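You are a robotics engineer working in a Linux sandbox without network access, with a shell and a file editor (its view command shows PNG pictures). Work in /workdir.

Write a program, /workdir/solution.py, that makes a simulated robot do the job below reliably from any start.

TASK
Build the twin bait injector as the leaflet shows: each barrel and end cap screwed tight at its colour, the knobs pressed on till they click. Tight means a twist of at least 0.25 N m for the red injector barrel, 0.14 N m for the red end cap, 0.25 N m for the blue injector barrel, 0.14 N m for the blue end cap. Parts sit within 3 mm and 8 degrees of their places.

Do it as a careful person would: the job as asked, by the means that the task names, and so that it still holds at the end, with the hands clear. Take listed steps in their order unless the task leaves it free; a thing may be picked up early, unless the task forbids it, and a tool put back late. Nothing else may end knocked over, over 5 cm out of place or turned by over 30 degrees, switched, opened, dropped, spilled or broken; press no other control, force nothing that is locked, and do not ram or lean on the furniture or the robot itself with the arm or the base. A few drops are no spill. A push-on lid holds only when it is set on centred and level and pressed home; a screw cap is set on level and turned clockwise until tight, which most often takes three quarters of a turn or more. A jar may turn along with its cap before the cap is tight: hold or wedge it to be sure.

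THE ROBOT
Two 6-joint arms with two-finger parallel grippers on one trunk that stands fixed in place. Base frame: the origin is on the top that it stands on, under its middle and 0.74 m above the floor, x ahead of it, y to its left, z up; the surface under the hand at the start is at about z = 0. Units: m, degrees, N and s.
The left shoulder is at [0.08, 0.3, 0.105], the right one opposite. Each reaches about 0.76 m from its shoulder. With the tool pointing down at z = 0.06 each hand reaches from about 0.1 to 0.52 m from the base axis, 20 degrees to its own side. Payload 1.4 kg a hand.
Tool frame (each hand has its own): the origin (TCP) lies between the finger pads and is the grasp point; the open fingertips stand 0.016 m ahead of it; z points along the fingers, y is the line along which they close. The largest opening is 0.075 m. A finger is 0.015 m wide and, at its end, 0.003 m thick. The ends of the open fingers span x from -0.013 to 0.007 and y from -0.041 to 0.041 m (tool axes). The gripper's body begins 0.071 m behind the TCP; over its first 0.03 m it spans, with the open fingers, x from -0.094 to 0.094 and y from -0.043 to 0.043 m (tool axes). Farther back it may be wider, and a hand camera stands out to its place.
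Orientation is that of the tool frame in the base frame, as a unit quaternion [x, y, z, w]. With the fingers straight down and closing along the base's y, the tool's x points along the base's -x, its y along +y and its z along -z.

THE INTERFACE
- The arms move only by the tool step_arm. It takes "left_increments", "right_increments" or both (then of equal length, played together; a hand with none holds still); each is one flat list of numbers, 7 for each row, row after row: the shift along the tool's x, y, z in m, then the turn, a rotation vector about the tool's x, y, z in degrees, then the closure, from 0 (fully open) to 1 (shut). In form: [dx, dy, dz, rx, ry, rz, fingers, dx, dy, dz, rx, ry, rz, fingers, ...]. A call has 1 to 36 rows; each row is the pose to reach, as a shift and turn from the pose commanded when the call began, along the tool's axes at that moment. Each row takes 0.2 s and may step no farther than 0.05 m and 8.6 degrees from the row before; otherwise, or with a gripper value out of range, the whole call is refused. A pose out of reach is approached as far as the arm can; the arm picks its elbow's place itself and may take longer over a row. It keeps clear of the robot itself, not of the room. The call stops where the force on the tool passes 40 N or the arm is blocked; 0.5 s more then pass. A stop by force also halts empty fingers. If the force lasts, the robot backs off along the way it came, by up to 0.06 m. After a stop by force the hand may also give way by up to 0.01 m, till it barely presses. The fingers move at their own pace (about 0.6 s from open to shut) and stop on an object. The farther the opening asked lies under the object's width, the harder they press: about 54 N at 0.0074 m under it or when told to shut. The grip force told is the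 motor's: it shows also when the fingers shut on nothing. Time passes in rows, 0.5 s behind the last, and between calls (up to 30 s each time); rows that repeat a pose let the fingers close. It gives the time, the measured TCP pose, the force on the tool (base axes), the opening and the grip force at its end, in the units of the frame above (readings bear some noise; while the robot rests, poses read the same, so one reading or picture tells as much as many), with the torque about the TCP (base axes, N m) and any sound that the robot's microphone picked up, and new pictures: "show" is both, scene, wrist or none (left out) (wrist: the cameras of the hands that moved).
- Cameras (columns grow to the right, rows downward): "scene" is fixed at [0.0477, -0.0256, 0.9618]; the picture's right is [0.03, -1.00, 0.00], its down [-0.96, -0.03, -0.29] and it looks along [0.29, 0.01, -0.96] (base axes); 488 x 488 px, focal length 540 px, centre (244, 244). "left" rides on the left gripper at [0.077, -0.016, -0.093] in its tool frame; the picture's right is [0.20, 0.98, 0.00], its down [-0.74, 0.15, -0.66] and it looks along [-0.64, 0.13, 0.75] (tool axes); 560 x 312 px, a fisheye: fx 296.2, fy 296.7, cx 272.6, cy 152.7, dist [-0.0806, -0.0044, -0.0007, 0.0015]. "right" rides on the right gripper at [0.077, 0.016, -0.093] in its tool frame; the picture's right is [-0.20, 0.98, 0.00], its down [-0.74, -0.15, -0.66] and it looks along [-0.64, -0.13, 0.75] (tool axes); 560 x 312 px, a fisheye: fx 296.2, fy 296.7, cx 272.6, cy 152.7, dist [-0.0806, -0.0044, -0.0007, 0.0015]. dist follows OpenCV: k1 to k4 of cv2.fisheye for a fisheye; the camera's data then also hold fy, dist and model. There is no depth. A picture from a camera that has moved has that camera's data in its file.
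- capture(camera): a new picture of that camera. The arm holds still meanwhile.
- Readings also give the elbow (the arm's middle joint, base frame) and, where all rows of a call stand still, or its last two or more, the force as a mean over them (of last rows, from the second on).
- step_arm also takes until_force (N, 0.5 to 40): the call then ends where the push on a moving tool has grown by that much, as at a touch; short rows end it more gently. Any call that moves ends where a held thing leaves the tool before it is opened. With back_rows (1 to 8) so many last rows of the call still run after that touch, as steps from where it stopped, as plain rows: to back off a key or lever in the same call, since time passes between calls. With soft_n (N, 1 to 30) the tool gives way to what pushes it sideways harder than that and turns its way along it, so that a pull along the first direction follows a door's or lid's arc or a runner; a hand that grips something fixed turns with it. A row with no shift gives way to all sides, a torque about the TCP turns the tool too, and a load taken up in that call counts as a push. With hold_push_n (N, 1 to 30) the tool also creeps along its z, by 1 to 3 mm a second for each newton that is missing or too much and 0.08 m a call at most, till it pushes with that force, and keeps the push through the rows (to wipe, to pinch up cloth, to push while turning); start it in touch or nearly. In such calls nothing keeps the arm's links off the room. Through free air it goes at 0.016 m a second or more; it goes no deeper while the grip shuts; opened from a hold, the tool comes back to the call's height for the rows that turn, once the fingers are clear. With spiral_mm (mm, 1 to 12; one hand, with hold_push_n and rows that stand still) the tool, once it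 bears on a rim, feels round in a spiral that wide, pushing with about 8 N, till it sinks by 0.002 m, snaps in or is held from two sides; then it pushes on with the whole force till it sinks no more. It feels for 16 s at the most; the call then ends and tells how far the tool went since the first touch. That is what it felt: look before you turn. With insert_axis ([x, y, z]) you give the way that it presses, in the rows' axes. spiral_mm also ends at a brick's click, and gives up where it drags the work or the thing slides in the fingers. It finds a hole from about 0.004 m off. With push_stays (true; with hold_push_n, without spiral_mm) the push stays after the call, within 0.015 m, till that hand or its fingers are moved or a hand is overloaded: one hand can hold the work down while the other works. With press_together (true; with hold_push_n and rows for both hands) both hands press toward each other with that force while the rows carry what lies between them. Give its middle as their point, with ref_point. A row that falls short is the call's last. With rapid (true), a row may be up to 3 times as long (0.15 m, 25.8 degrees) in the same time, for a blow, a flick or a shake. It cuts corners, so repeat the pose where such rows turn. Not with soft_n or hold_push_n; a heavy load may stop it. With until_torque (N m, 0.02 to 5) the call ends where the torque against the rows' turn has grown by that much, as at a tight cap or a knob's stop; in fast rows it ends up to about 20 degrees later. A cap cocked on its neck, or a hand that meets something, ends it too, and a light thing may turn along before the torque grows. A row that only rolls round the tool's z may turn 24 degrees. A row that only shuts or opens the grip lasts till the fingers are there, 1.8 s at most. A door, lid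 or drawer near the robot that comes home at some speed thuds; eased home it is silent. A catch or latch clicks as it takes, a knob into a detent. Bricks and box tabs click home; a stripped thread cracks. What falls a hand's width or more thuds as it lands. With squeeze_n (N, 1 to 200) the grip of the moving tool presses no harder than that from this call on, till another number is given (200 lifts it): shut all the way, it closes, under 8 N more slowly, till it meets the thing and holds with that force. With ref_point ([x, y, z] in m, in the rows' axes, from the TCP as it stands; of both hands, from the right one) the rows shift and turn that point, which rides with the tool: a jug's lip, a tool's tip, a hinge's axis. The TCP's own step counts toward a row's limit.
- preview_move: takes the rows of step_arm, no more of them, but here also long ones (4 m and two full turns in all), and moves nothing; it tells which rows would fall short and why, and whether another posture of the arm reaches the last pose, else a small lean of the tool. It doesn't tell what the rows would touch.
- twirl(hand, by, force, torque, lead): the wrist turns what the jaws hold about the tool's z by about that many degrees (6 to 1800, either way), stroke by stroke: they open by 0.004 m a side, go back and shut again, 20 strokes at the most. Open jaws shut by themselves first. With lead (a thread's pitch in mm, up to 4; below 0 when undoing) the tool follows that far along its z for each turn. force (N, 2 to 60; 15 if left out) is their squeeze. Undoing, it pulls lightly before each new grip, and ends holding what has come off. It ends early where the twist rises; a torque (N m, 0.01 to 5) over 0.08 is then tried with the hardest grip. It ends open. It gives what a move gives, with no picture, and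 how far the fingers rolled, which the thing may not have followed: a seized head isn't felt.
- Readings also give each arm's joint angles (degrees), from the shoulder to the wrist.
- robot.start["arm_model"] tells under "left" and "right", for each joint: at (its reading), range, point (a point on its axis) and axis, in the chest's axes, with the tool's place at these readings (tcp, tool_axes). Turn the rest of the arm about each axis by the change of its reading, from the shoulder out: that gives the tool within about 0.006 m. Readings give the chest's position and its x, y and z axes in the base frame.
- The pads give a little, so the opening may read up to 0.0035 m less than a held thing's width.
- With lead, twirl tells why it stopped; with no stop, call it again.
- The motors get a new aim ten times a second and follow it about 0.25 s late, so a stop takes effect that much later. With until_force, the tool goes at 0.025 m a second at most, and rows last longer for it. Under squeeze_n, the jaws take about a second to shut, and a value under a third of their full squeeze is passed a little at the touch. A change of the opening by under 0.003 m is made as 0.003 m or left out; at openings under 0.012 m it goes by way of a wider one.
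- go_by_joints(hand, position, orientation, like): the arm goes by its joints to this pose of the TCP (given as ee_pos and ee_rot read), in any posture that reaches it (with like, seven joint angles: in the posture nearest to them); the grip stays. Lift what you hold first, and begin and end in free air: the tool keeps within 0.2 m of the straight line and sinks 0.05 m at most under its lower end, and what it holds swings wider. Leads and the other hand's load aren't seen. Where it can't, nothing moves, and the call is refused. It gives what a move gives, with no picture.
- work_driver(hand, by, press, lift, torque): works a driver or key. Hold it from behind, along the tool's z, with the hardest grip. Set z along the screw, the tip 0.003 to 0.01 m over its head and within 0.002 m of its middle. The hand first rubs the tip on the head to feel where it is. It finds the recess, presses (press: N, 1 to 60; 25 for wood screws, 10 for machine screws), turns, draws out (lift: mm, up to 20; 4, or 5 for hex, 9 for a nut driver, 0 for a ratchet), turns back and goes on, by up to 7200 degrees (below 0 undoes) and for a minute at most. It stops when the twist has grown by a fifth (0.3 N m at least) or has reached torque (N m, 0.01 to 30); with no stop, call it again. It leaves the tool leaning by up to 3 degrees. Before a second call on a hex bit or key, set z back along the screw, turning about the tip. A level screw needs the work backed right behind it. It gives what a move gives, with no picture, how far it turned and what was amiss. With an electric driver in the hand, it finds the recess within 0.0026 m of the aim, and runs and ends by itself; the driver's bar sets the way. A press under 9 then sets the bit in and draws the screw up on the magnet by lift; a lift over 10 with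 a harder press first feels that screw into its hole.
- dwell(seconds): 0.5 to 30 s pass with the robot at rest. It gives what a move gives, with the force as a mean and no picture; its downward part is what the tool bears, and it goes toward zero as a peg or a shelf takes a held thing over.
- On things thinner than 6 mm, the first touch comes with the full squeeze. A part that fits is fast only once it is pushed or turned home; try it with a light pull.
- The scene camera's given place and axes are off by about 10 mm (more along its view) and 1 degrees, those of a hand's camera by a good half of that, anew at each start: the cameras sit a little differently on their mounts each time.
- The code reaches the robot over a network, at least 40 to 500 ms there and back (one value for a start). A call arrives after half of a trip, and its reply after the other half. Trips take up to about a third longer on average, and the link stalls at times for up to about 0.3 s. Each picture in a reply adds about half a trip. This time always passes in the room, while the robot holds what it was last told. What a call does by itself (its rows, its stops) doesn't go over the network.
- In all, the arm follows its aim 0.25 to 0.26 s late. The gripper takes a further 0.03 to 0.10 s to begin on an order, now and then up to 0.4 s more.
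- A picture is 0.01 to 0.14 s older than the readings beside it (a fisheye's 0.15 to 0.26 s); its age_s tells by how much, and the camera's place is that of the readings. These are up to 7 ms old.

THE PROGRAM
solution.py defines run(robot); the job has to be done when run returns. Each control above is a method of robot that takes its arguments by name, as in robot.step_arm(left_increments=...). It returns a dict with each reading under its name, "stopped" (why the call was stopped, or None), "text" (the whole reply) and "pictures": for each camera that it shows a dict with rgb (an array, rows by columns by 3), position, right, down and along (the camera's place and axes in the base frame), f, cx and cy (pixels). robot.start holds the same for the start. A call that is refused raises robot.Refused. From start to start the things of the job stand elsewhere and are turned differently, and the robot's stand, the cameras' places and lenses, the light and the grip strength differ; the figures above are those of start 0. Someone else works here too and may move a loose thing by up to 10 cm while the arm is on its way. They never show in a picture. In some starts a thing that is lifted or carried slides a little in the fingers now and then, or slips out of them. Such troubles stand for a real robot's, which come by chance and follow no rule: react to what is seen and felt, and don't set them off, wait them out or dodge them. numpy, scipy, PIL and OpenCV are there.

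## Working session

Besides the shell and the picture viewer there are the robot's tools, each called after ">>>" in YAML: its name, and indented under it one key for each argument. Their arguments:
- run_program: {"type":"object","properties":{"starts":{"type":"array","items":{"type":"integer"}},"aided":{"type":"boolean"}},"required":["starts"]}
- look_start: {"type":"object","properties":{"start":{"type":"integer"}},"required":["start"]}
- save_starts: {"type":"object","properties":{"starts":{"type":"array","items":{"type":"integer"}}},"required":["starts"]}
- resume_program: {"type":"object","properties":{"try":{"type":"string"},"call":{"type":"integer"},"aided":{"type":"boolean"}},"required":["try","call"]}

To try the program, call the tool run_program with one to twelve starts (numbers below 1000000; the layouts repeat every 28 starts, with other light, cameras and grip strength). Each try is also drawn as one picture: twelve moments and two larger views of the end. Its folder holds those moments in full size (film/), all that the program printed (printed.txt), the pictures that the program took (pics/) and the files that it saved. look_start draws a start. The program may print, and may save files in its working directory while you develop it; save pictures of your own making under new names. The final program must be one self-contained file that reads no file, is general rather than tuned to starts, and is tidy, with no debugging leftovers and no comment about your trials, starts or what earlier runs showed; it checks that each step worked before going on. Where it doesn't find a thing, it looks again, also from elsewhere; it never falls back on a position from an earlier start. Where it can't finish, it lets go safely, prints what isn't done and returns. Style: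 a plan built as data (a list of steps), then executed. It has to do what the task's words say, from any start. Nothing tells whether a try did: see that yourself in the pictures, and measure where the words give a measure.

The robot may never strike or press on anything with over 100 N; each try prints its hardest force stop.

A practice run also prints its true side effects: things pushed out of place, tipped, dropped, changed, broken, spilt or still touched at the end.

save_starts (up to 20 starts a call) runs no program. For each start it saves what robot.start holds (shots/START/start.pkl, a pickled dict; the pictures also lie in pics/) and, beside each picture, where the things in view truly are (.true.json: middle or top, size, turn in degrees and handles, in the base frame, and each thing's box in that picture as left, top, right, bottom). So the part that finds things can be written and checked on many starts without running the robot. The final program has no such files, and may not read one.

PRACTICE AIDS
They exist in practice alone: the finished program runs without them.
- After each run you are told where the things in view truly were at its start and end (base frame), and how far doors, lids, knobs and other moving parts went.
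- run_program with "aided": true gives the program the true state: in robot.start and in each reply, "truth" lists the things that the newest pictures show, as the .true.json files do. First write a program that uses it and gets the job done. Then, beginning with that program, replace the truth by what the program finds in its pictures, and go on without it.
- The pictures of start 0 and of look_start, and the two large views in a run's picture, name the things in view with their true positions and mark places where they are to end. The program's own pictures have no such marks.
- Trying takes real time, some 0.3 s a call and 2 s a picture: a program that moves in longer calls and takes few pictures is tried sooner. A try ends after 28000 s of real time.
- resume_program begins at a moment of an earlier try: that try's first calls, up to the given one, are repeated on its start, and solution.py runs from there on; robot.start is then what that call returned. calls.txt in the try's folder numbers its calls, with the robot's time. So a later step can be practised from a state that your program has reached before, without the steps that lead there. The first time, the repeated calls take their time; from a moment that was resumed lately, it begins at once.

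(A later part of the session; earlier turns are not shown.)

>>> run_program:
  starts: [140,149,159,162,153,143,156,166,142,145,148,165]

```text
start 140: the program ran to its end; ended at 2481 s after 1076 calls; force stops 0; side effects: none; picture: runs/074_start140/film.png
truly, at the start (base frame, m): blending block middle [0.305, 0.053, 0.024], turned -131.0 degrees; nozzle insert middle [0.479, 0.18, 0.01], turned 84.0 degrees; seal ring middle [0.325, 0.31, 0.023], turned -92.0 degrees; plunger rod middle [0.444, 0.229, 0.067], turned -92.0 degrees; barrel brace middle [0.266, 0.274, 0.024], turned -92.0 degrees; nozzle insert middle [0.373, -0.343, 0.01], turned -113.0 degrees; seal ring middle [0.321, -0.278, 0.023], turned -90.0 degrees; plunger rod middle [0.444, -0.202, 0.067], turned -90.0 degrees; link bar middle [0.264, -0.24, 0.024], turned -90.0 degrees; red injector barrel middle [0.562, 0.199, 0.019], turned -35.0 degrees; red end cap middle [0.373, 0.24, 0.02], turned -90.0 degrees; push knob middle [0.405, 0.179, 0.012], turned 174.0 degrees; blue injector barrel middle [0.444, -0.278, 0.055], turned -90.0 degrees; blue end cap middle [0.382, -0.278, 0.02], turned -90.0 degrees; push knob middle [0.31, -0.14, 0.011], turned -26.0 degrees; injector parts board middle [0.358, 0.271, 0.012], turned -92.0 degrees
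truly, at the end (base frame, m): blending block middle [0.213, -0.008, 0.024], turned -91.0 degrees; seal ring middle [0.213, 0.026, 0.036], turned -110.0 degrees; plunger rod middle [0.214, 0.025, 0.112], turned -148.0 degrees; barrel brace middle [0.213, -0.007, 0.084], turned -90.0 degrees; link bar middle [0.213, -0.008, 0.153], turned -91.0 degrees; red injector barrel middle [0.213, 0.026, 0.08], turned 44.0 degrees; red end cap middle [0.213, 0.026, 0.121], turned -123.0 degrees; push knob middle [0.214, 0.025, 0.168], turned 158.0 degrees; blue injector barrel middle [0.213, -0.042, 0.08], turned 17.0 degrees; blue end cap middle [0.213, -0.042, 0.121], turned -49.0 degrees; push knob middle [0.212, -0.042, 0.168], turned -43.0 degrees; blue t-shirt middle [0.354, 0.537, 0.03], its own corners (two of the hem, then the upper outer ends) [[0.388, 0.65, 0.003], [0.296, 0.542, 0.002], [0.311, 0.528, 0.014], [0.429, 0.576, 0.001]], the middle of its top edge [0.325, 0.474, 0.005], 19% lying open; injector parts board middle [0.358, 0.271, 0.012], turned -92.0 degrees; injector parts board middle [0.356, -0.24, 0.012], turned -90.0 degrees; leaflet middle [0.622, -0.101, 0.133], turned -90.0 degrees
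fit knob at red: the knob at red was not found
The injector is built.

start 149: the program ran to its end; ended at 2352 s after 1054 calls; force stops 0; side effects: none; picture: runs/074_start149/film.png
truly, at the start (base frame, m): blending block middle [0.416, -0.012, 0.024], turned 91.0 degrees; nozzle insert middle [0.372, 0.325, 0.01], turned -131.0 degrees; seal ring middle [0.321, 0.268, 0.023], turned -90.0 degrees; plunger rod middle [0.444, 0.192, 0.067], turned -90.0 degrees; barrel brace middle [0.264, 0.23, 0.024], turned -90.0 degrees; nozzle insert middle [0.384, -0.264, 0.022], turned 57.0 degrees; seal ring middle [0.344, -0.313, 0.023], turned -92.0 degrees; plunger rod middle [0.47, -0.242, 0.067], turned -92.0 degrees; link bar middle [0.289, -0.272, 0.024], turned -92.0 degrees; red injector barrel middle [0.597, 0.292, 0.019], turned 174.0 degrees; red end cap middle [0.413, 0.25, 0.02], turned -43.0 degrees; push knob middle [0.343, 0.135, 0.011], turned -104.0 degrees; blue injector barrel middle [0.606, -0.424, 0.019], turned -17.0 degrees; blue end cap middle [0.337, -0.374, 0.008], turned -110.0 degrees; push knob middle [0.361, -0.185, 0.011], turned -102.0 degrees; injector parts board middle [0.381, -0.276, 0.012], turned -92.0 degrees
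truly, at the end (base frame, m): blending block middle [0.201, 0.001, 0.024], turned 90.0 degrees; seal ring middle [0.201, -0.033, 0.036], turned -172.0 degrees; plunger rod middle [0.201, -0.034, 0.112], turned -141.0 degrees; barrel brace middle [0.201, 0.001, 0.084], turned -90.0 degrees; seal ring middle [0.201, 0.034, 0.036], turned -4.0 degrees; plunger rod middle [0.2, 0.035, 0.112], turned -27.0 degrees; link bar middle [0.2, 0.0, 0.153], turned -90.0 degrees; red injector barrel middle [0.201, -0.033, 0.08], turned 159.0 degrees; red end cap middle [0.201, -0.033, 0.121], turned -102.0 degrees; push knob middle [0.201, -0.034, 0.168], turned -87.0 degrees; blue injector barrel middle [0.201, 0.035, 0.08], turned 66.0 degrees; blue end cap middle [0.201, 0.035, 0.121], turned 36.0 degrees; push knob middle [0.2, 0.035, 0.168], turned -123.0 degrees; blue t-shirt middle [0.354, 0.487, 0.03], its own corners (two of the hem, then the upper outer ends) [[0.388, 0.6, 0.003], [0.296, 0.492, 0.002], [0.311, 0.478, 0.014], [0.429, 0.526, 0.001]], the middle of its top edge [0.325, 0.424, 0.005], 19% lying open; injector parts board middle [0.381, -0.276, 0.012], turned -92.0 degrees; injector parts board middle [0.356, 0.23, 0.012], turned -90.0 degrees
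The injector is built.

start 159: the program ran to its end; ended at 2672 s after 1078 calls; force stops 0; side effects: none; picture: runs/074_start159/film.png
truly, at the start (base frame, m): blending block middle [0.355, 0.07, 0.024], turned -33.0 degrees; nozzle insert middle [0.27, 0.386, 0.01], turned 48.0 degrees; seal ring middle [0.321, 0.346, 0.023], turned -78.0 degrees; plunger rod middle [0.457, 0.297, 0.067], turned -78.0 degrees; barrel brace middle [0.273, 0.297, 0.024], turned -78.0 degrees; nozzle insert middle [0.338, -0.052, 0.01], turned 125.0 degrees; seal ring middle [0.251, -0.179, 0.023], turned -120.0 degrees; plunger rod middle [0.396, -0.174, 0.067], turned -120.0 degrees; link bar middle [0.221, -0.118, 0.024], turned -120.0 degrees; red injector barrel middle [0.452, 0.429, 0.019], turned -23.0 degrees; red end cap middle [0.38, 0.358, 0.02], turned -78.0 degrees; push knob middle [0.358, 0.249, 0.023], turned -112.0 degrees; blue injector barrel middle [0.383, -0.42, 0.019], turned -98.0 degrees; blue end cap middle [0.304, -0.209, 0.02], turned -120.0 degrees; push knob middle [0.317, -0.159, 0.023], turned -117.0 degrees; injector parts board middle [0.363, 0.316, 0.012], turned -78.0 degrees
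truly, at the end (base frame, m): blending block middle [0.209, 0.044, 0.024], turned -78.0 degrees; seal ring middle [0.201, 0.077, 0.036], turned -153.0 degrees; plunger rod middle [0.201, 0.077, 0.112], turned -138.0 degrees; barrel brace middle [0.209, 0.045, 0.084], turned -77.0 degrees; seal ring middle [0.216, 0.011, 0.036], turned -97.0 degrees; plunger rod middle [0.216, 0.011, 0.112], turned -73.0 degrees; link bar middle [0.208, 0.044, 0.153], turned -77.0 degrees; red injector barrel middle [0.201, 0.077, 0.08], turned 124.0 degrees; red end cap middle [0.201, 0.077, 0.121], turned -135.0 degrees; push knob middle [0.201, 0.077, 0.168], turned -145.0 degrees; blue injector barrel middle [0.216, 0.011, 0.08], turned -176.0 degrees; blue end cap middle [0.216, 0.011, 0.121], turned -92.0 degrees; push knob middle [0.216, 0.011, 0.168], turned -79.0 degrees; injector parts board middle [0.363, 0.316, 0.012], turned -78.0 degrees; blue t-shirt middle [0.354, 0.587, 0.03], its own corners (two of the hem, then the upper outer ends) [[0.388, 0.7, 0.003], [0.296, 0.592, 0.002], [0.311, 0.578, 0.014], [0.429, 0.626, 0.001]], the middle of its top edge [0.325, 0.524, 0.005], 19% lying open; injector parts board middle [0.301, -0.163, 0.012], turned -120.0 degrees
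fit insert at red: the insert at red is not where it was
The injector is built.

start 162: the program ran to its end; ended at 4300 s after 1963 calls; force stops 0; side effects: none; picture: runs/074_start162/film.png
truly, at the start (base frame, m): blending block middle [0.424, 0.038, 0.024], turned 111.0 degrees; nozzle insert middle [0.466, 0.372, 0.01], turned -56.0 degrees; seal ring middle [0.321, 0.318, 0.023], turned -90.0 degrees; plunger rod middle [0.444, 0.242, 0.067], turned -90.0 degrees; barrel brace middle [0.264, 0.28, 0.024], turned -90.0 degrees; nozzle insert middle [0.461, -0.14, 0.01], turned 92.0 degrees; seal ring middle [0.274, -0.235, 0.023], turned -82.0 degrees; plunger rod middle [0.384, -0.142, 0.067], turned -82.0 degrees; link bar middle [0.212, -0.206, 0.024], turned -82.0 degrees; red injector barrel middle [0.544, 0.253, 0.019], turned 140.0 degrees; red end cap middle [0.382, 0.266, 0.02], turned 18.0 degrees; push knob middle [0.318, 0.181, 0.011], turned 106.0 degrees; blue injector barrel middle [0.423, -0.237, 0.031], turned -152.0 degrees; blue end cap middle [0.334, -0.226, 0.02], turned -82.0 degrees; push knob middle [0.323, -0.178, 0.023], turned -170.0 degrees; injector parts board middle [0.356, 0.28, 0.012], turned -90.0 degrees
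truly, at the end (base frame, m): blending block middle [0.207, 0.026, 0.024], turned 89.0 degrees; nozzle insert middle [0.206, -0.008, 0.048], turned -130.0 degrees; seal ring middle [0.205, -0.008, 0.036], turned -160.0 degrees; plunger rod middle [0.444, 0.242, 0.067], turned -90.0 degrees; barrel brace middle [0.264, 0.28, 0.024], turned -90.0 degrees; nozzle insert middle [0.207, 0.06, 0.048], turned 113.0 degrees; seal ring middle [0.207, 0.059, 0.036], turned -167.0 degrees; plunger rod middle [0.316, -0.47, 0.055], turned -126.0 degrees; link bar middle [0.263, -0.385, 0.004], turned 179.0 degrees; red injector barrel middle [0.206, -0.008, 0.08], turned 57.0 degrees; red end cap middle [0.382, 0.266, 0.02], turned 18.0 degrees; push knob middle [0.318, 0.181, 0.011], turned 106.0 degrees; blue injector barrel middle [0.207, 0.06, 0.08], turned 77.0 degrees; blue end cap middle [0.35, -0.337, 0.008], turned -64.0 degrees; injector parts board middle [0.356, 0.28, 0.012], turned -90.0 degrees; injector parts board middle [0.302, -0.193, 0.012], turned -82.0 degrees
fit ring at blue: no grip was found for the ring at blue
fit ring at blue: no grip was found for the ring at blue
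fit ring at blue: no grip was found for the ring at blue
fit ring at blue: no grip was found for the ring at blue
fit brace: the brace was not found
fit brace: the brace was not found
fit brace: the brace was not found
fit brace: the brace was not found

start 153: the program ran to its end; ended at 2689 s after 1156 calls; force stops 1, the hardest at 40 N; side effects: none; picture: runs/074_start153/film.png
truly, at the start (base frame, m): blending block middle [0.286, -0.114, 0.024], turned 160.0 degrees; nozzle insert middle [0.365, -0.02, 0.008], turned -180.0 degrees; seal ring middle [0.344, 0.163, 0.023], turned -104.0 degrees; plunger rod middle [0.445, 0.059, 0.067], turned -104.0 degrees; barrel brace middle [0.279, 0.14, 0.024], turned -104.0 degrees; nozzle insert middle [0.41, -0.492, 0.01], turned -115.0 degrees; seal ring middle [0.304, -0.424, 0.023], turned -90.0 degrees; plunger rod middle [0.427, -0.348, 0.067], turned -90.0 degrees; link bar middle [0.247, -0.386, 0.024], turned -90.0 degrees; red injector barrel middle [0.463, 0.133, 0.055], turned -104.0 degrees; red end cap middle [0.415, 0.208, 0.008], turned -79.0 degrees; push knob middle [0.314, -0.006, 0.012], turned -12.0 degrees; blue injector barrel middle [0.427, -0.424, 0.055], turned -90.0 degrees; blue end cap middle [0.365, -0.424, 0.02], turned -90.0 degrees; push knob middle [0.4, -0.272, 0.011], turned -4.0 degrees; blue t-shirt middle [0.354, 0.387, 0.03], its own corners (two of the hem, then the upper outer ends) [[0.388, 0.5, 0.003], [0.296, 0.392, 0.002], [0.311, 0.378, 0.014], [0.429, 0.426, 0.001]], the middle of its top edge [0.325, 0.324, 0.005], 19% lying open
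truly, at the end (base frame, m): blending block middle [0.221, -0.04, 0.024], turned -89.0 degrees; seal ring middle [0.221, -0.007, 0.036], turned -125.0 degrees; plunger rod middle [0.22, -0.006, 0.112], turned -89.0 degrees; barrel brace middle [0.221, -0.04, 0.084], turned -89.0 degrees; seal ring middle [0.221, -0.075, 0.036], turned 1.0 degrees; plunger rod middle [0.222, -0.074, 0.112], turned -11.0 degrees; link bar middle [0.22, -0.04, 0.153], turned 91.0 degrees; red injector barrel middle [0.221, -0.006, 0.08], turned 141.0 degrees; red end cap middle [0.221, -0.006, 0.121], turned 151.0 degrees; push knob middle [0.22, -0.006, 0.168], turned -54.0 degrees; blue injector barrel middle [0.222, -0.074, 0.08], turned -5.0 degrees; blue end cap middle [0.222, -0.074, 0.121], turned -38.0 degrees; push knob middle [0.221, -0.075, 0.168], turned -29.0 degrees; blue t-shirt middle [0.354, 0.387, 0.03], its own corners (two of the hem, then the upper outer ends) [[0.388, 0.5, 0.003], [0.296, 0.392, 0.002], [0.311, 0.379, 0.014], [0.429, 0.426, 0.001]], the middle of its top edge [0.325, 0.324, 0.005], 19% lying open; injector parts board middle [0.339, -0.386, 0.012], turned -90.0 degrees; leaflet middle [0.598, -0.233, 0.133], turned -91.0 degrees
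fit insert at blue: stopped in row 19 (right hand): the held thing left the tool; the commanded pose is now the measured one
fit knob at blue: stopped in row 1 (right hand): the force on the tool passed its limit at 40 N (the readings are from after the stop); the commanded pose is now the measured one
The injector is built.

start 143: the program ran to its end; ended at 3221 s after 1276 calls; force stops 0; side effects: none; picture: runs/074_start143/film.png
truly, at the start (base frame, m): blending block middle [0.407, 0.041, 0.024], turned -171.0 degrees; nozzle insert middle [0.25, 0.194, 0.01], turned -20.0 degrees; seal ring middle [0.267, 0.366, 0.023], turned -118.0 degrees; plunger rod middle [0.341, 0.241, 0.067], turned -118.0 degrees; barrel brace middle [0.199, 0.358, 0.024], turned -118.0 degrees; nozzle insert middle [0.516, -0.22, 0.01], turned 118.0 degrees; seal ring middle [0.321, -0.269, 0.023], turned -77.0 degrees; plunger rod middle [0.424, -0.168, 0.067], turned -77.0 degrees; link bar middle [0.257, -0.244, 0.024], turned -77.0 degrees; red injector barrel middle [0.498, 0.235, 0.019], turned 149.0 degrees; red end cap middle [0.321, 0.337, 0.02], turned -118.0 degrees; push knob middle [0.249, 0.312, 0.023], turned 124.0 degrees; blue injector barrel middle [0.436, -0.328, 0.019], turned -100.0 degrees; blue end cap middle [0.38, -0.256, 0.02], turned -77.0 degrees; push knob middle [0.345, -0.212, 0.023], turned -110.0 degrees; injector parts board middle [0.347, -0.224, 0.012], turned -77.0 degrees
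truly, at the end (base frame, m): blending block middle [0.196, 0.003, 0.024], turned -90.0 degrees; seal ring middle [0.196, 0.037, 0.036], turned -171.0 degrees; plunger rod middle [0.196, 0.037, 0.112], turned -168.0 degrees; barrel brace middle [0.196, 0.003, 0.084], turned 90.0 degrees; seal ring middle [0.197, -0.031, 0.036], turned -64.0 degrees; plunger rod middle [0.195, -0.031, 0.112], turned -41.0 degrees; link bar middle [0.195, 0.002, 0.153], turned -90.0 degrees; red injector barrel middle [0.196, 0.037, 0.08], turned 92.0 degrees; red end cap middle [0.196, 0.037, 0.121], turned -179.0 degrees; push knob middle [0.196, 0.037, 0.168], turned 15.0 degrees; blue injector barrel middle [0.196, -0.031, 0.08], turned 154.0 degrees; blue end cap middle [0.196, -0.031, 0.121], turned -15.0 degrees; push knob middle [0.195, -0.031, 0.168], turned -67.0 degrees; blue t-shirt middle [0.354, 0.587, 0.03], its own corners (two of the hem, then the upper outer ends) [[0.388, 0.7, 0.003], [0.296, 0.592, 0.002], [0.311, 0.578, 0.014], [0.429, 0.626, 0.001]], the middle of its top edge [0.325, 0.524, 0.005], 19% lying open; injector parts board middle [0.281, 0.316, 0.012], turned -118.0 degrees; injector parts board middle [0.346, -0.224, 0.012], turned -77.0 degrees
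fit insert at blue: the insert at blue was not gripped
The injector is built.

start 156: the program ran to its end; ended at 2248 s after 987 calls; force stops 0; side effects: none; picture: runs/074_start156/film.png
truly, at the start (base frame, m): blending block middle [0.372, -0.013, 0.024], turned -176.0 degrees; nozzle insert middle [0.324, 0.237, 0.022], turned -45.0 degrees; seal ring middle [0.326, 0.28, 0.023], turned -91.0 degrees; plunger rod middle [0.448, 0.203, 0.067], turned -91.0 degrees; barrel brace middle [0.269, 0.243, 0.024], turned -91.0 degrees; nozzle insert middle [0.367, -0.383, 0.01], turned -40.0 degrees; seal ring middle [0.343, -0.292, 0.023], turned -98.0 degrees; plunger rod middle [0.475, -0.233, 0.067], turned -98.0 degrees; link bar middle [0.291, -0.246, 0.024], turned -98.0 degrees; red injector barrel middle [0.449, 0.279, 0.055], turned -91.0 degrees; red end cap middle [0.387, 0.28, 0.02], turned -91.0 degrees; push knob middle [0.291, 0.126, 0.011], turned 102.0 degrees; blue injector barrel middle [0.478, -0.349, 0.03], turned -124.0 degrees; blue end cap middle [0.312, -0.347, 0.008], turned 17.0 degrees; push knob middle [0.425, -0.144, 0.011], turned -114.0 degrees; injector parts board middle [0.383, -0.259, 0.012], turned -98.0 degrees
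truly, at the end (base frame, m): blending block middle [0.206, -0.009, 0.024], turned -89.0 degrees; seal ring middle [0.206, 0.025, 0.036], turned -143.0 degrees; plunger rod middle [0.206, 0.025, 0.112], turned -132.0 degrees; barrel brace middle [0.206, -0.009, 0.084], turned -89.0 degrees; seal ring middle [0.207, -0.044, 0.036], turned -93.0 degrees; plunger rod middle [0.207, -0.043, 0.112], turned -47.0 degrees; link bar middle [0.206, -0.009, 0.153], turned -89.0 degrees; red injector barrel middle [0.206, 0.025, 0.08], turned 178.0 degrees; red end cap middle [0.206, 0.025, 0.121], turned -138.0 degrees; push knob middle [0.206, 0.025, 0.168], turned 74.0 degrees; blue injector barrel middle [0.207, -0.043, 0.08], turned 83.0 degrees; blue end cap middle [0.207, -0.043, 0.121], turned 178.0 degrees; push knob middle [0.207, -0.043, 0.168], turned 67.0 degrees; blue t-shirt middle [0.354, 0.487, 0.03], its own corners (two of the hem, then the upper outer ends) [[0.388, 0.6, 0.003], [0.296, 0.492, 0.002], [0.311, 0.478, 0.014], [0.429, 0.526, 0.001]], the middle of its top edge [0.325, 0.424, 0.005], 19% lying open; injector parts board middle [0.383, -0.259, 0.012], turned -98.0 degrees; injector parts board middle [0.361, 0.242, 0.012], turned -91.0 degrees
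The injector is built.

start 166: the program ran to its end; ended at 2527 s after 1026 calls; force stops 0; side effects: none; picture: runs/074_start166/film.png
truly, at the start (base frame, m): blending block middle [0.364, 0.013, 0.024], turned -27.0 degrees; nozzle insert middle [0.374, 0.428, 0.01], turned -118.0 degrees; seal ring middle [0.32, 0.378, 0.023], turned -91.0 degrees; plunger rod middle [0.441, 0.299, 0.067], turned -91.0 degrees; barrel brace middle [0.262, 0.341, 0.024], turned -91.0 degrees; nozzle insert middle [0.317, -0.29, 0.01], turned 145.0 degrees; seal ring middle [0.321, -0.228, 0.023], turned -90.0 degrees; plunger rod middle [0.444, -0.152, 0.067], turned -90.0 degrees; link bar middle [0.264, -0.19, 0.024], turned -90.0 degrees; red injector barrel middle [0.471, 0.412, 0.03], turned 102.0 degrees; red end cap middle [0.381, 0.377, 0.02], turned -91.0 degrees; push knob middle [0.313, 0.232, 0.011], turned 92.0 degrees; blue injector barrel middle [0.397, -0.284, 0.019], turned -178.0 degrees; blue end cap middle [0.382, -0.228, 0.02], turned -90.0 degrees; push knob middle [0.379, -0.116, 0.023], turned 2.0 degrees; injector parts board middle [0.354, 0.339, 0.012], turned -91.0 degrees
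truly, at the end (base frame, m): blending block middle [0.214, 0.02, 0.024], turned -93.0 degrees; seal ring middle [0.216, 0.054, 0.036], turned -159.0 degrees; plunger rod middle [0.216, 0.054, 0.112], turned -157.0 degrees; barrel brace middle [0.214, 0.021, 0.084], turned 88.0 degrees; seal ring middle [0.212, -0.014, 0.036], turned -74.0 degrees; plunger rod middle [0.212, -0.014, 0.112], turned -50.0 degrees; link bar middle [0.214, 0.02, 0.153], turned -93.0 degrees; red injector barrel middle [0.216, 0.054, 0.08], turned 95.0 degrees; red end cap middle [0.216, 0.054, 0.121], turned -159.0 degrees; push knob middle [0.216, 0.054, 0.168], turned 137.0 degrees; blue injector barrel middle [0.213, -0.014, 0.08], turned 74.0 degrees; blue end cap middle [0.213, -0.014, 0.121], turned -42.0 degrees; push knob middle [0.212, -0.014, 0.168], turned 21.0 degrees; injector parts board middle [0.354, 0.339, 0.012], turned -91.0 degrees; blue t-shirt middle [0.354, 0.587, 0.03], its own corners (two of the hem, then the upper outer ends) [[0.388, 0.7, 0.003], [0.296, 0.592, 0.002], [0.311, 0.578, 0.014], [0.429, 0.626, 0.001]], the middle of its top edge [0.325, 0.524, 0.005], 19% lying open; injector parts board middle [0.356, -0.19, 0.012], turned -90.0 degrees
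fit knob at red: the left arm fell short
The injector is built.

start 142: the program ran to its end; ended at 2210 s after 979 calls; force stops 0; side effects: none; picture: runs/074_start142/film.png
truly, at the start (base frame, m): blending block middle [0.319, -0.122, 0.024], turned 10.0 degrees; nozzle insert middle [0.358, 0.115, 0.022], turned -108.0 degrees; seal ring middle [0.279, 0.164, 0.023], turned -90.0 degrees; plunger rod middle [0.402, 0.088, 0.067], turned -90.0 degrees; barrel brace middle [0.222, 0.126, 0.024], turned -90.0 degrees; nozzle insert middle [0.419, -0.281, 0.01], turned 161.0 degrees; seal ring middle [0.238, -0.423, 0.023], turned -84.0 degrees; plunger rod middle [0.352, -0.334, 0.067], turned -84.0 degrees; link bar middle [0.178, -0.392, 0.024], turned -84.0 degrees; red injector barrel middle [0.402, 0.164, 0.055], turned -90.0 degrees; red end cap middle [0.34, 0.164, 0.02], turned -90.0 degrees; push knob middle [0.356, 0.04, 0.012], turned 179.0 degrees; blue injector barrel middle [0.361, -0.409, 0.055], turned -84.0 degrees; blue end cap middle [0.273, -0.482, 0.008], turned 45.0 degrees; push knob middle [0.307, -0.377, 0.023], turned -165.0 degrees; blue t-shirt middle [0.304, 0.387, 0.03], its own corners (two of the hem, then the upper outer ends) [[0.338, 0.5, 0.003], [0.246, 0.392, 0.002], [0.261, 0.378, 0.014], [0.379, 0.426, 0.001]], the middle of its top edge [0.275, 0.324, 0.005], 19% lying open
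truly, at the end (base frame, m): blending block middle [0.213, -0.052, 0.024], turned -92.0 degrees; seal ring middle [0.215, -0.018, 0.036], turned -131.0 degrees; plunger rod middle [0.214, -0.018, 0.112], turned -114.0 degrees; barrel brace middle [0.213, -0.052, 0.084], turned -92.0 degrees; link bar middle [0.213, -0.053, 0.153], turned 88.0 degrees; red injector barrel middle [0.214, -0.018, 0.08], turned -76.0 degrees; red end cap middle [0.214, -0.018, 0.121], turned -125.0 degrees; push knob middle [0.214, -0.018, 0.168], turned -52.0 degrees; blue injector barrel middle [0.211, -0.086, 0.08], turned -15.0 degrees; blue end cap middle [0.211, -0.086, 0.121], turned -177.0 degrees; push knob middle [0.211, -0.086, 0.168], turned -150.0 degrees; blue t-shirt middle [0.304, 0.387, 0.03], its own corners (two of the hem, then the upper outer ends) [[0.338, 0.5, 0.003], [0.246, 0.392, 0.002], [0.261, 0.378, 0.014], [0.379, 0.426, 0.001]], the middle of its top edge [0.275, 0.324, 0.005], 19% lying open; injector parts board middle [0.269, -0.381, 0.012], turned -84.0 degrees; leaflet middle [0.547, -0.197, 0.133], turned -84.0 degrees; injector parts board middle [0.314, 0.126, 0.012], turned -90.0 degrees
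fit rod at blue: the rod at blue does not sit in its place
The injector is built.

start 145: the program ran to its end; ended at 2052 s after 818 calls; force stops 0; side effects: none; picture: runs/074_start145/film.png
truly, at the start (base frame, m): blending block middle [0.39, 0.124, 0.024], turned -84.0 degrees; nozzle insert middle [0.401, 0.348, 0.021], turned 122.0 degrees; seal ring middle [0.303, 0.361, 0.023], turned -87.0 degrees; plunger rod middle [0.429, 0.291, 0.067], turned -87.0 degrees; barrel brace middle [0.248, 0.321, 0.024], turned -87.0 degrees; nozzle insert middle [0.348, -0.183, 0.022], turned 177.0 degrees; seal ring middle [0.281, -0.194, 0.023], turned -97.0 degrees; plunger rod middle [0.412, -0.133, 0.067], turned -97.0 degrees; link bar middle [0.229, -0.149, 0.024], turned -97.0 degrees; red injector barrel middle [0.411, 0.43, 0.023], turned 42.0 degrees; red end cap middle [0.364, 0.364, 0.02], turned -87.0 degrees; push knob middle [0.293, 0.19, 0.012], turned 122.0 degrees; blue injector barrel middle [0.403, -0.208, 0.055], turned -97.0 degrees; blue end cap middle [0.347, -0.264, 0.008], turned -11.0 degrees; push knob middle [0.347, -0.044, 0.011], turned -76.0 degrees; injector parts board middle [0.34, 0.325, 0.012], turned -87.0 degrees
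truly, at the end (base frame, m): blending block middle [0.202, 0.036, 0.024], turned -91.0 degrees; nozzle insert middle [0.214, 0.103, 0.018], turned -132.0 degrees; seal ring middle [0.302, 0.359, 0.024], turned -87.0 degrees; plunger rod middle [0.324, 0.111, 0.055], turned -96.0 degrees; barrel brace middle [0.248, 0.321, 0.024], turned -87.0 degrees; nozzle insert middle [0.348, -0.183, 0.022], turned 177.0 degrees; seal ring middle [0.281, -0.194, 0.023], turned -97.0 degrees; plunger rod middle [0.309, -0.448, 0.055], turned -116.0 degrees; link bar middle [0.229, -0.149, 0.024], turned -97.0 degrees; red injector barrel middle [0.411, 0.43, 0.023], turned 42.0 degrees; red end cap middle [0.362, 0.365, 0.02], turned -89.0 degrees; push knob middle [0.293, 0.19, 0.012], turned 122.0 degrees; blue injector barrel middle [0.403, -0.208, 0.055], turned -97.0 degrees; blue end cap middle [0.347, -0.264, 0.008], turned -11.0 degrees; push knob middle [0.347, -0.044, 0.011], turned -76.0 degrees; injector parts board middle [0.34, 0.325, 0.012], turned -87.0 degrees
fit insert at red: the insert at red does not sit in its place
fit insert at red: no grip was found for the insert at red
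fit insert at red: no grip was found for the insert at red
fit insert at red: the insert at red was not found
fit insert at red: no grip was found for the insert at red
fit insert at red: the insert at red is not where it was
Not done: fit insert at red; fit insert at blue; fit ring at red; fit ring at blue; fit red barrel; screw red barrel; fit blue barrel; screw blue barrel; fit brace; fit rod at red; fit rod at blue; fit red cap; screw red cap; fit blue cap; screw blue cap; fit link; fit knob at red; fit knob at blue; clear hands

start 148: the program ran to its end; ended at 2127 s after 946 calls; force stops 0; side effects: none; picture: runs/074_start148/film.png
truly, at the start (base frame, m): blending block middle [0.368, 0.07, 0.024], turned -19.0 degrees; nozzle insert middle [0.342, 0.268, 0.022], turned -40.0 degrees; seal ring middle [0.318, 0.352, 0.023], turned -92.0 degrees; plunger rod middle [0.438, 0.272, 0.067], turned -92.0 degrees; barrel brace middle [0.259, 0.316, 0.024], turned -92.0 degrees; nozzle insert middle [0.35, -0.07, 0.01], turned 152.0 degrees; seal ring middle [0.321, -0.228, 0.023], turned -90.0 degrees; plunger rod middle [0.444, -0.152, 0.067], turned -90.0 degrees; link bar middle [0.264, -0.19, 0.024], turned -90.0 degrees; red injector barrel middle [0.441, 0.348, 0.055], turned -92.0 degrees; red end cap middle [0.379, 0.35, 0.02], turned -92.0 degrees; push knob middle [0.34, 0.226, 0.011], turned -155.0 degrees; blue injector barrel middle [0.397, -0.297, 0.019], turned -125.0 degrees; blue end cap middle [0.382, -0.228, 0.02], turned -90.0 degrees; push knob middle [0.375, -0.089, 0.011], turned 89.0 degrees; injector parts board middle [0.351, 0.313, 0.012], turned -92.0 degrees
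truly, at the end (base frame, m): blending block middle [0.218, 0.023, 0.024], turned -91.0 degrees; seal ring middle [0.218, 0.058, 0.036], turned -175.0 degrees; plunger rod middle [0.219, 0.058, 0.112], turned -144.0 degrees; barrel brace middle [0.218, 0.024, 0.084], turned 89.0 degrees; seal ring middle [0.218, -0.011, 0.036], turned -73.0 degrees; plunger rod middle [0.218, -0.011, 0.112], turned -42.0 degrees; link bar middle [0.218, 0.023, 0.153], turned -90.0 degrees; red injector barrel middle [0.219, 0.057, 0.08], turned -167.0 degrees; red end cap middle [0.219, 0.057, 0.121], turned -147.0 degrees; push knob middle [0.219, 0.058, 0.168], turned -120.0 degrees; blue injector barrel middle [0.218, -0.011, 0.08], turned 80.0 degrees; blue end cap middle [0.218, -0.011, 0.121], turned -57.0 degrees; push knob middle [0.218, -0.011, 0.168], turned 73.0 degrees; injector parts board middle [0.352, 0.312, 0.012], turned -92.0 degrees; blue t-shirt middle [0.354, 0.587, 0.03], its own corners (two of the hem, then the upper outer ends) [[0.388, 0.7, 0.003], [0.296, 0.592, 0.002], [0.311, 0.578, 0.014], [0.429, 0.626, 0.001]], the middle of its top edge [0.325, 0.524, 0.005], 19% lying open; injector parts board middle [0.356, -0.19, 0.012], turned -90.0 degrees
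fit blue cap: stopped in row 11 (right hand): the held thing left the tool; the commanded pose is now the measured one
The injector is built.

start 165: the program ran to its end; ended at 2531 s after 1084 calls; force stops 0; side effects: none; picture: runs/074_start165/film.png
truly, at the start (base frame, m): blending block middle [0.301, 0.021, 0.024], turned 134.0 degrees; nozzle insert middle [0.196, 0.18, 0.01], turned -154.0 degrees; seal ring middle [0.271, 0.318, 0.023], turned -90.0 degrees; plunger rod middle [0.394, 0.242, 0.067], turned -90.0 degrees; barrel brace middle [0.214, 0.28, 0.024], turned -90.0 degrees; nozzle insert middle [0.201, -0.178, 0.008], turned -157.0 degrees; seal ring middle [0.259, -0.291, 0.023], turned -67.0 degrees; plunger rod middle [0.343, -0.173, 0.067], turned -67.0 degrees; link bar middle [0.191, -0.278, 0.024], turned -67.0 degrees; red injector barrel middle [0.44, 0.37, 0.019], turned 36.0 degrees; red end cap middle [0.337, 0.255, 0.02], turned -92.0 degrees; push knob middle [0.327, 0.171, 0.011], turned 88.0 degrees; blue injector barrel middle [0.442, -0.194, 0.019], turned 9.0 degrees; blue end cap middle [0.28, -0.345, 0.008], turned -172.0 degrees; push knob middle [0.271, -0.133, 0.012], turned -41.0 degrees; injector parts board middle [0.306, 0.28, 0.012], turned -90.0 degrees
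truly, at the end (base frame, m): blending block middle [0.216, 0.023, 0.024], turned 102.0 degrees; barrel brace middle [0.216, 0.023, 0.084], turned -78.0 degrees; seal ring middle [0.209, 0.056, 0.036], turned -58.0 degrees; plunger rod middle [0.209, 0.056, 0.112], turned -28.0 degrees; link bar middle [0.216, 0.022, 0.153], turned 103.0 degrees; red injector barrel middle [0.223, -0.011, 0.08], turned 168.0 degrees; red end cap middle [0.223, -0.011, 0.121], turned -142.0 degrees; push knob middle [0.223, -0.011, 0.168], turned -161.0 degrees; blue injector barrel middle [0.209, 0.056, 0.08], turned -6.0 degrees; blue end cap middle [0.209, 0.056, 0.121], turned -44.0 degrees; push knob middle [0.209, 0.056, 0.168], turned -112.0 degrees; blue t-shirt middle [0.304, 0.537, 0.03], its own corners (two of the hem, then the upper outer ends) [[0.338, 0.65, 0.003], [0.246, 0.542, 0.002], [0.261, 0.528, 0.014], [0.379, 0.576, 0.001]], the middle of its top edge [0.275, 0.474, 0.005], 19% lying open; injector parts board middle [0.306, 0.28, 0.012], turned -90.0 degrees; injector parts board middle [0.276, -0.242, 0.012], turned -67.0 degrees
fit blue barrel: stopped in row 22 (right hand): the held thing left the tool; the commanded pose is now the measured one
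The injector is built.
```

```bash
cd /workdir; ls; wc -l src/*.py; ls runs | tail -20; cat dev/sm.sh dev/lg.sh dev/build.sh
```

```text
dev
pics
runs
shots
solution.py
src
start0
v
   202 src/a_geo.py
   195 src/b_shapes.py
   232 src/c_vision.py
   187 src/d_calib.py
   129 src/e_find.py
    63 src/f_room.py
   291 src/g_arm.py
   193 src/h_parts.py
   309 src/i_bench.py
   243 src/j_grips.py
   121 src/k_skills.py
   487 src/l_builder.py
    72 src/m_plan.py
  2724 total
071_start114
071_start115
071_start117
071_start120
071_start125
071_start128
071_start137
071_start138
074_start140
074_start142
074_start143
074_start145
074_start148
074_start149
074_start153
074_start156
074_start159
074_start162
074_start165
074_start166
#!/bin/bash
# sm.sh RUNS...: one summary per run
for r in "$@"; do for d in /workdir/runs/$r*; do f=$d/log.txt; echo "== $(basename $d) steps $(grep -c CHECKPOINT $f) last: $(tail -1 $f | cut -c1-60) dips $(grep -c dipped $f) plans $(grep -c ' plan ' $f) checks $(grep -c ' check ' $f)"; grep -A${CTX:-0} "TROUBLE" $f | grep -v '^--' | cut -c1-200; grep "heard" $f | grep -v snap | awk '{printf "%s:%s ",$1,$5} END {if (NR) print ""}'; done; done
#!/bin/bash
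# lg.sh RUN [pattern to drop]: compact log
for f in /workdir/runs/$1*/log.txt; do echo "== $f"; grep -v "look {\|${2:-zzzz}" $f | cut -c1-220 | sed 's/\(settle \[[^]]*\]\).*/\1/; s/  */ /g'; done
#!/bin/bash
# build.sh [dev files...]: src modules + the given dev files -> solution.py
cd /workdir; cat src/[a-y]_*.py "$@" > solution.py; python3 -c "import ast;ast.parse(open('solution.py').read())" && wc -l solution.py
```

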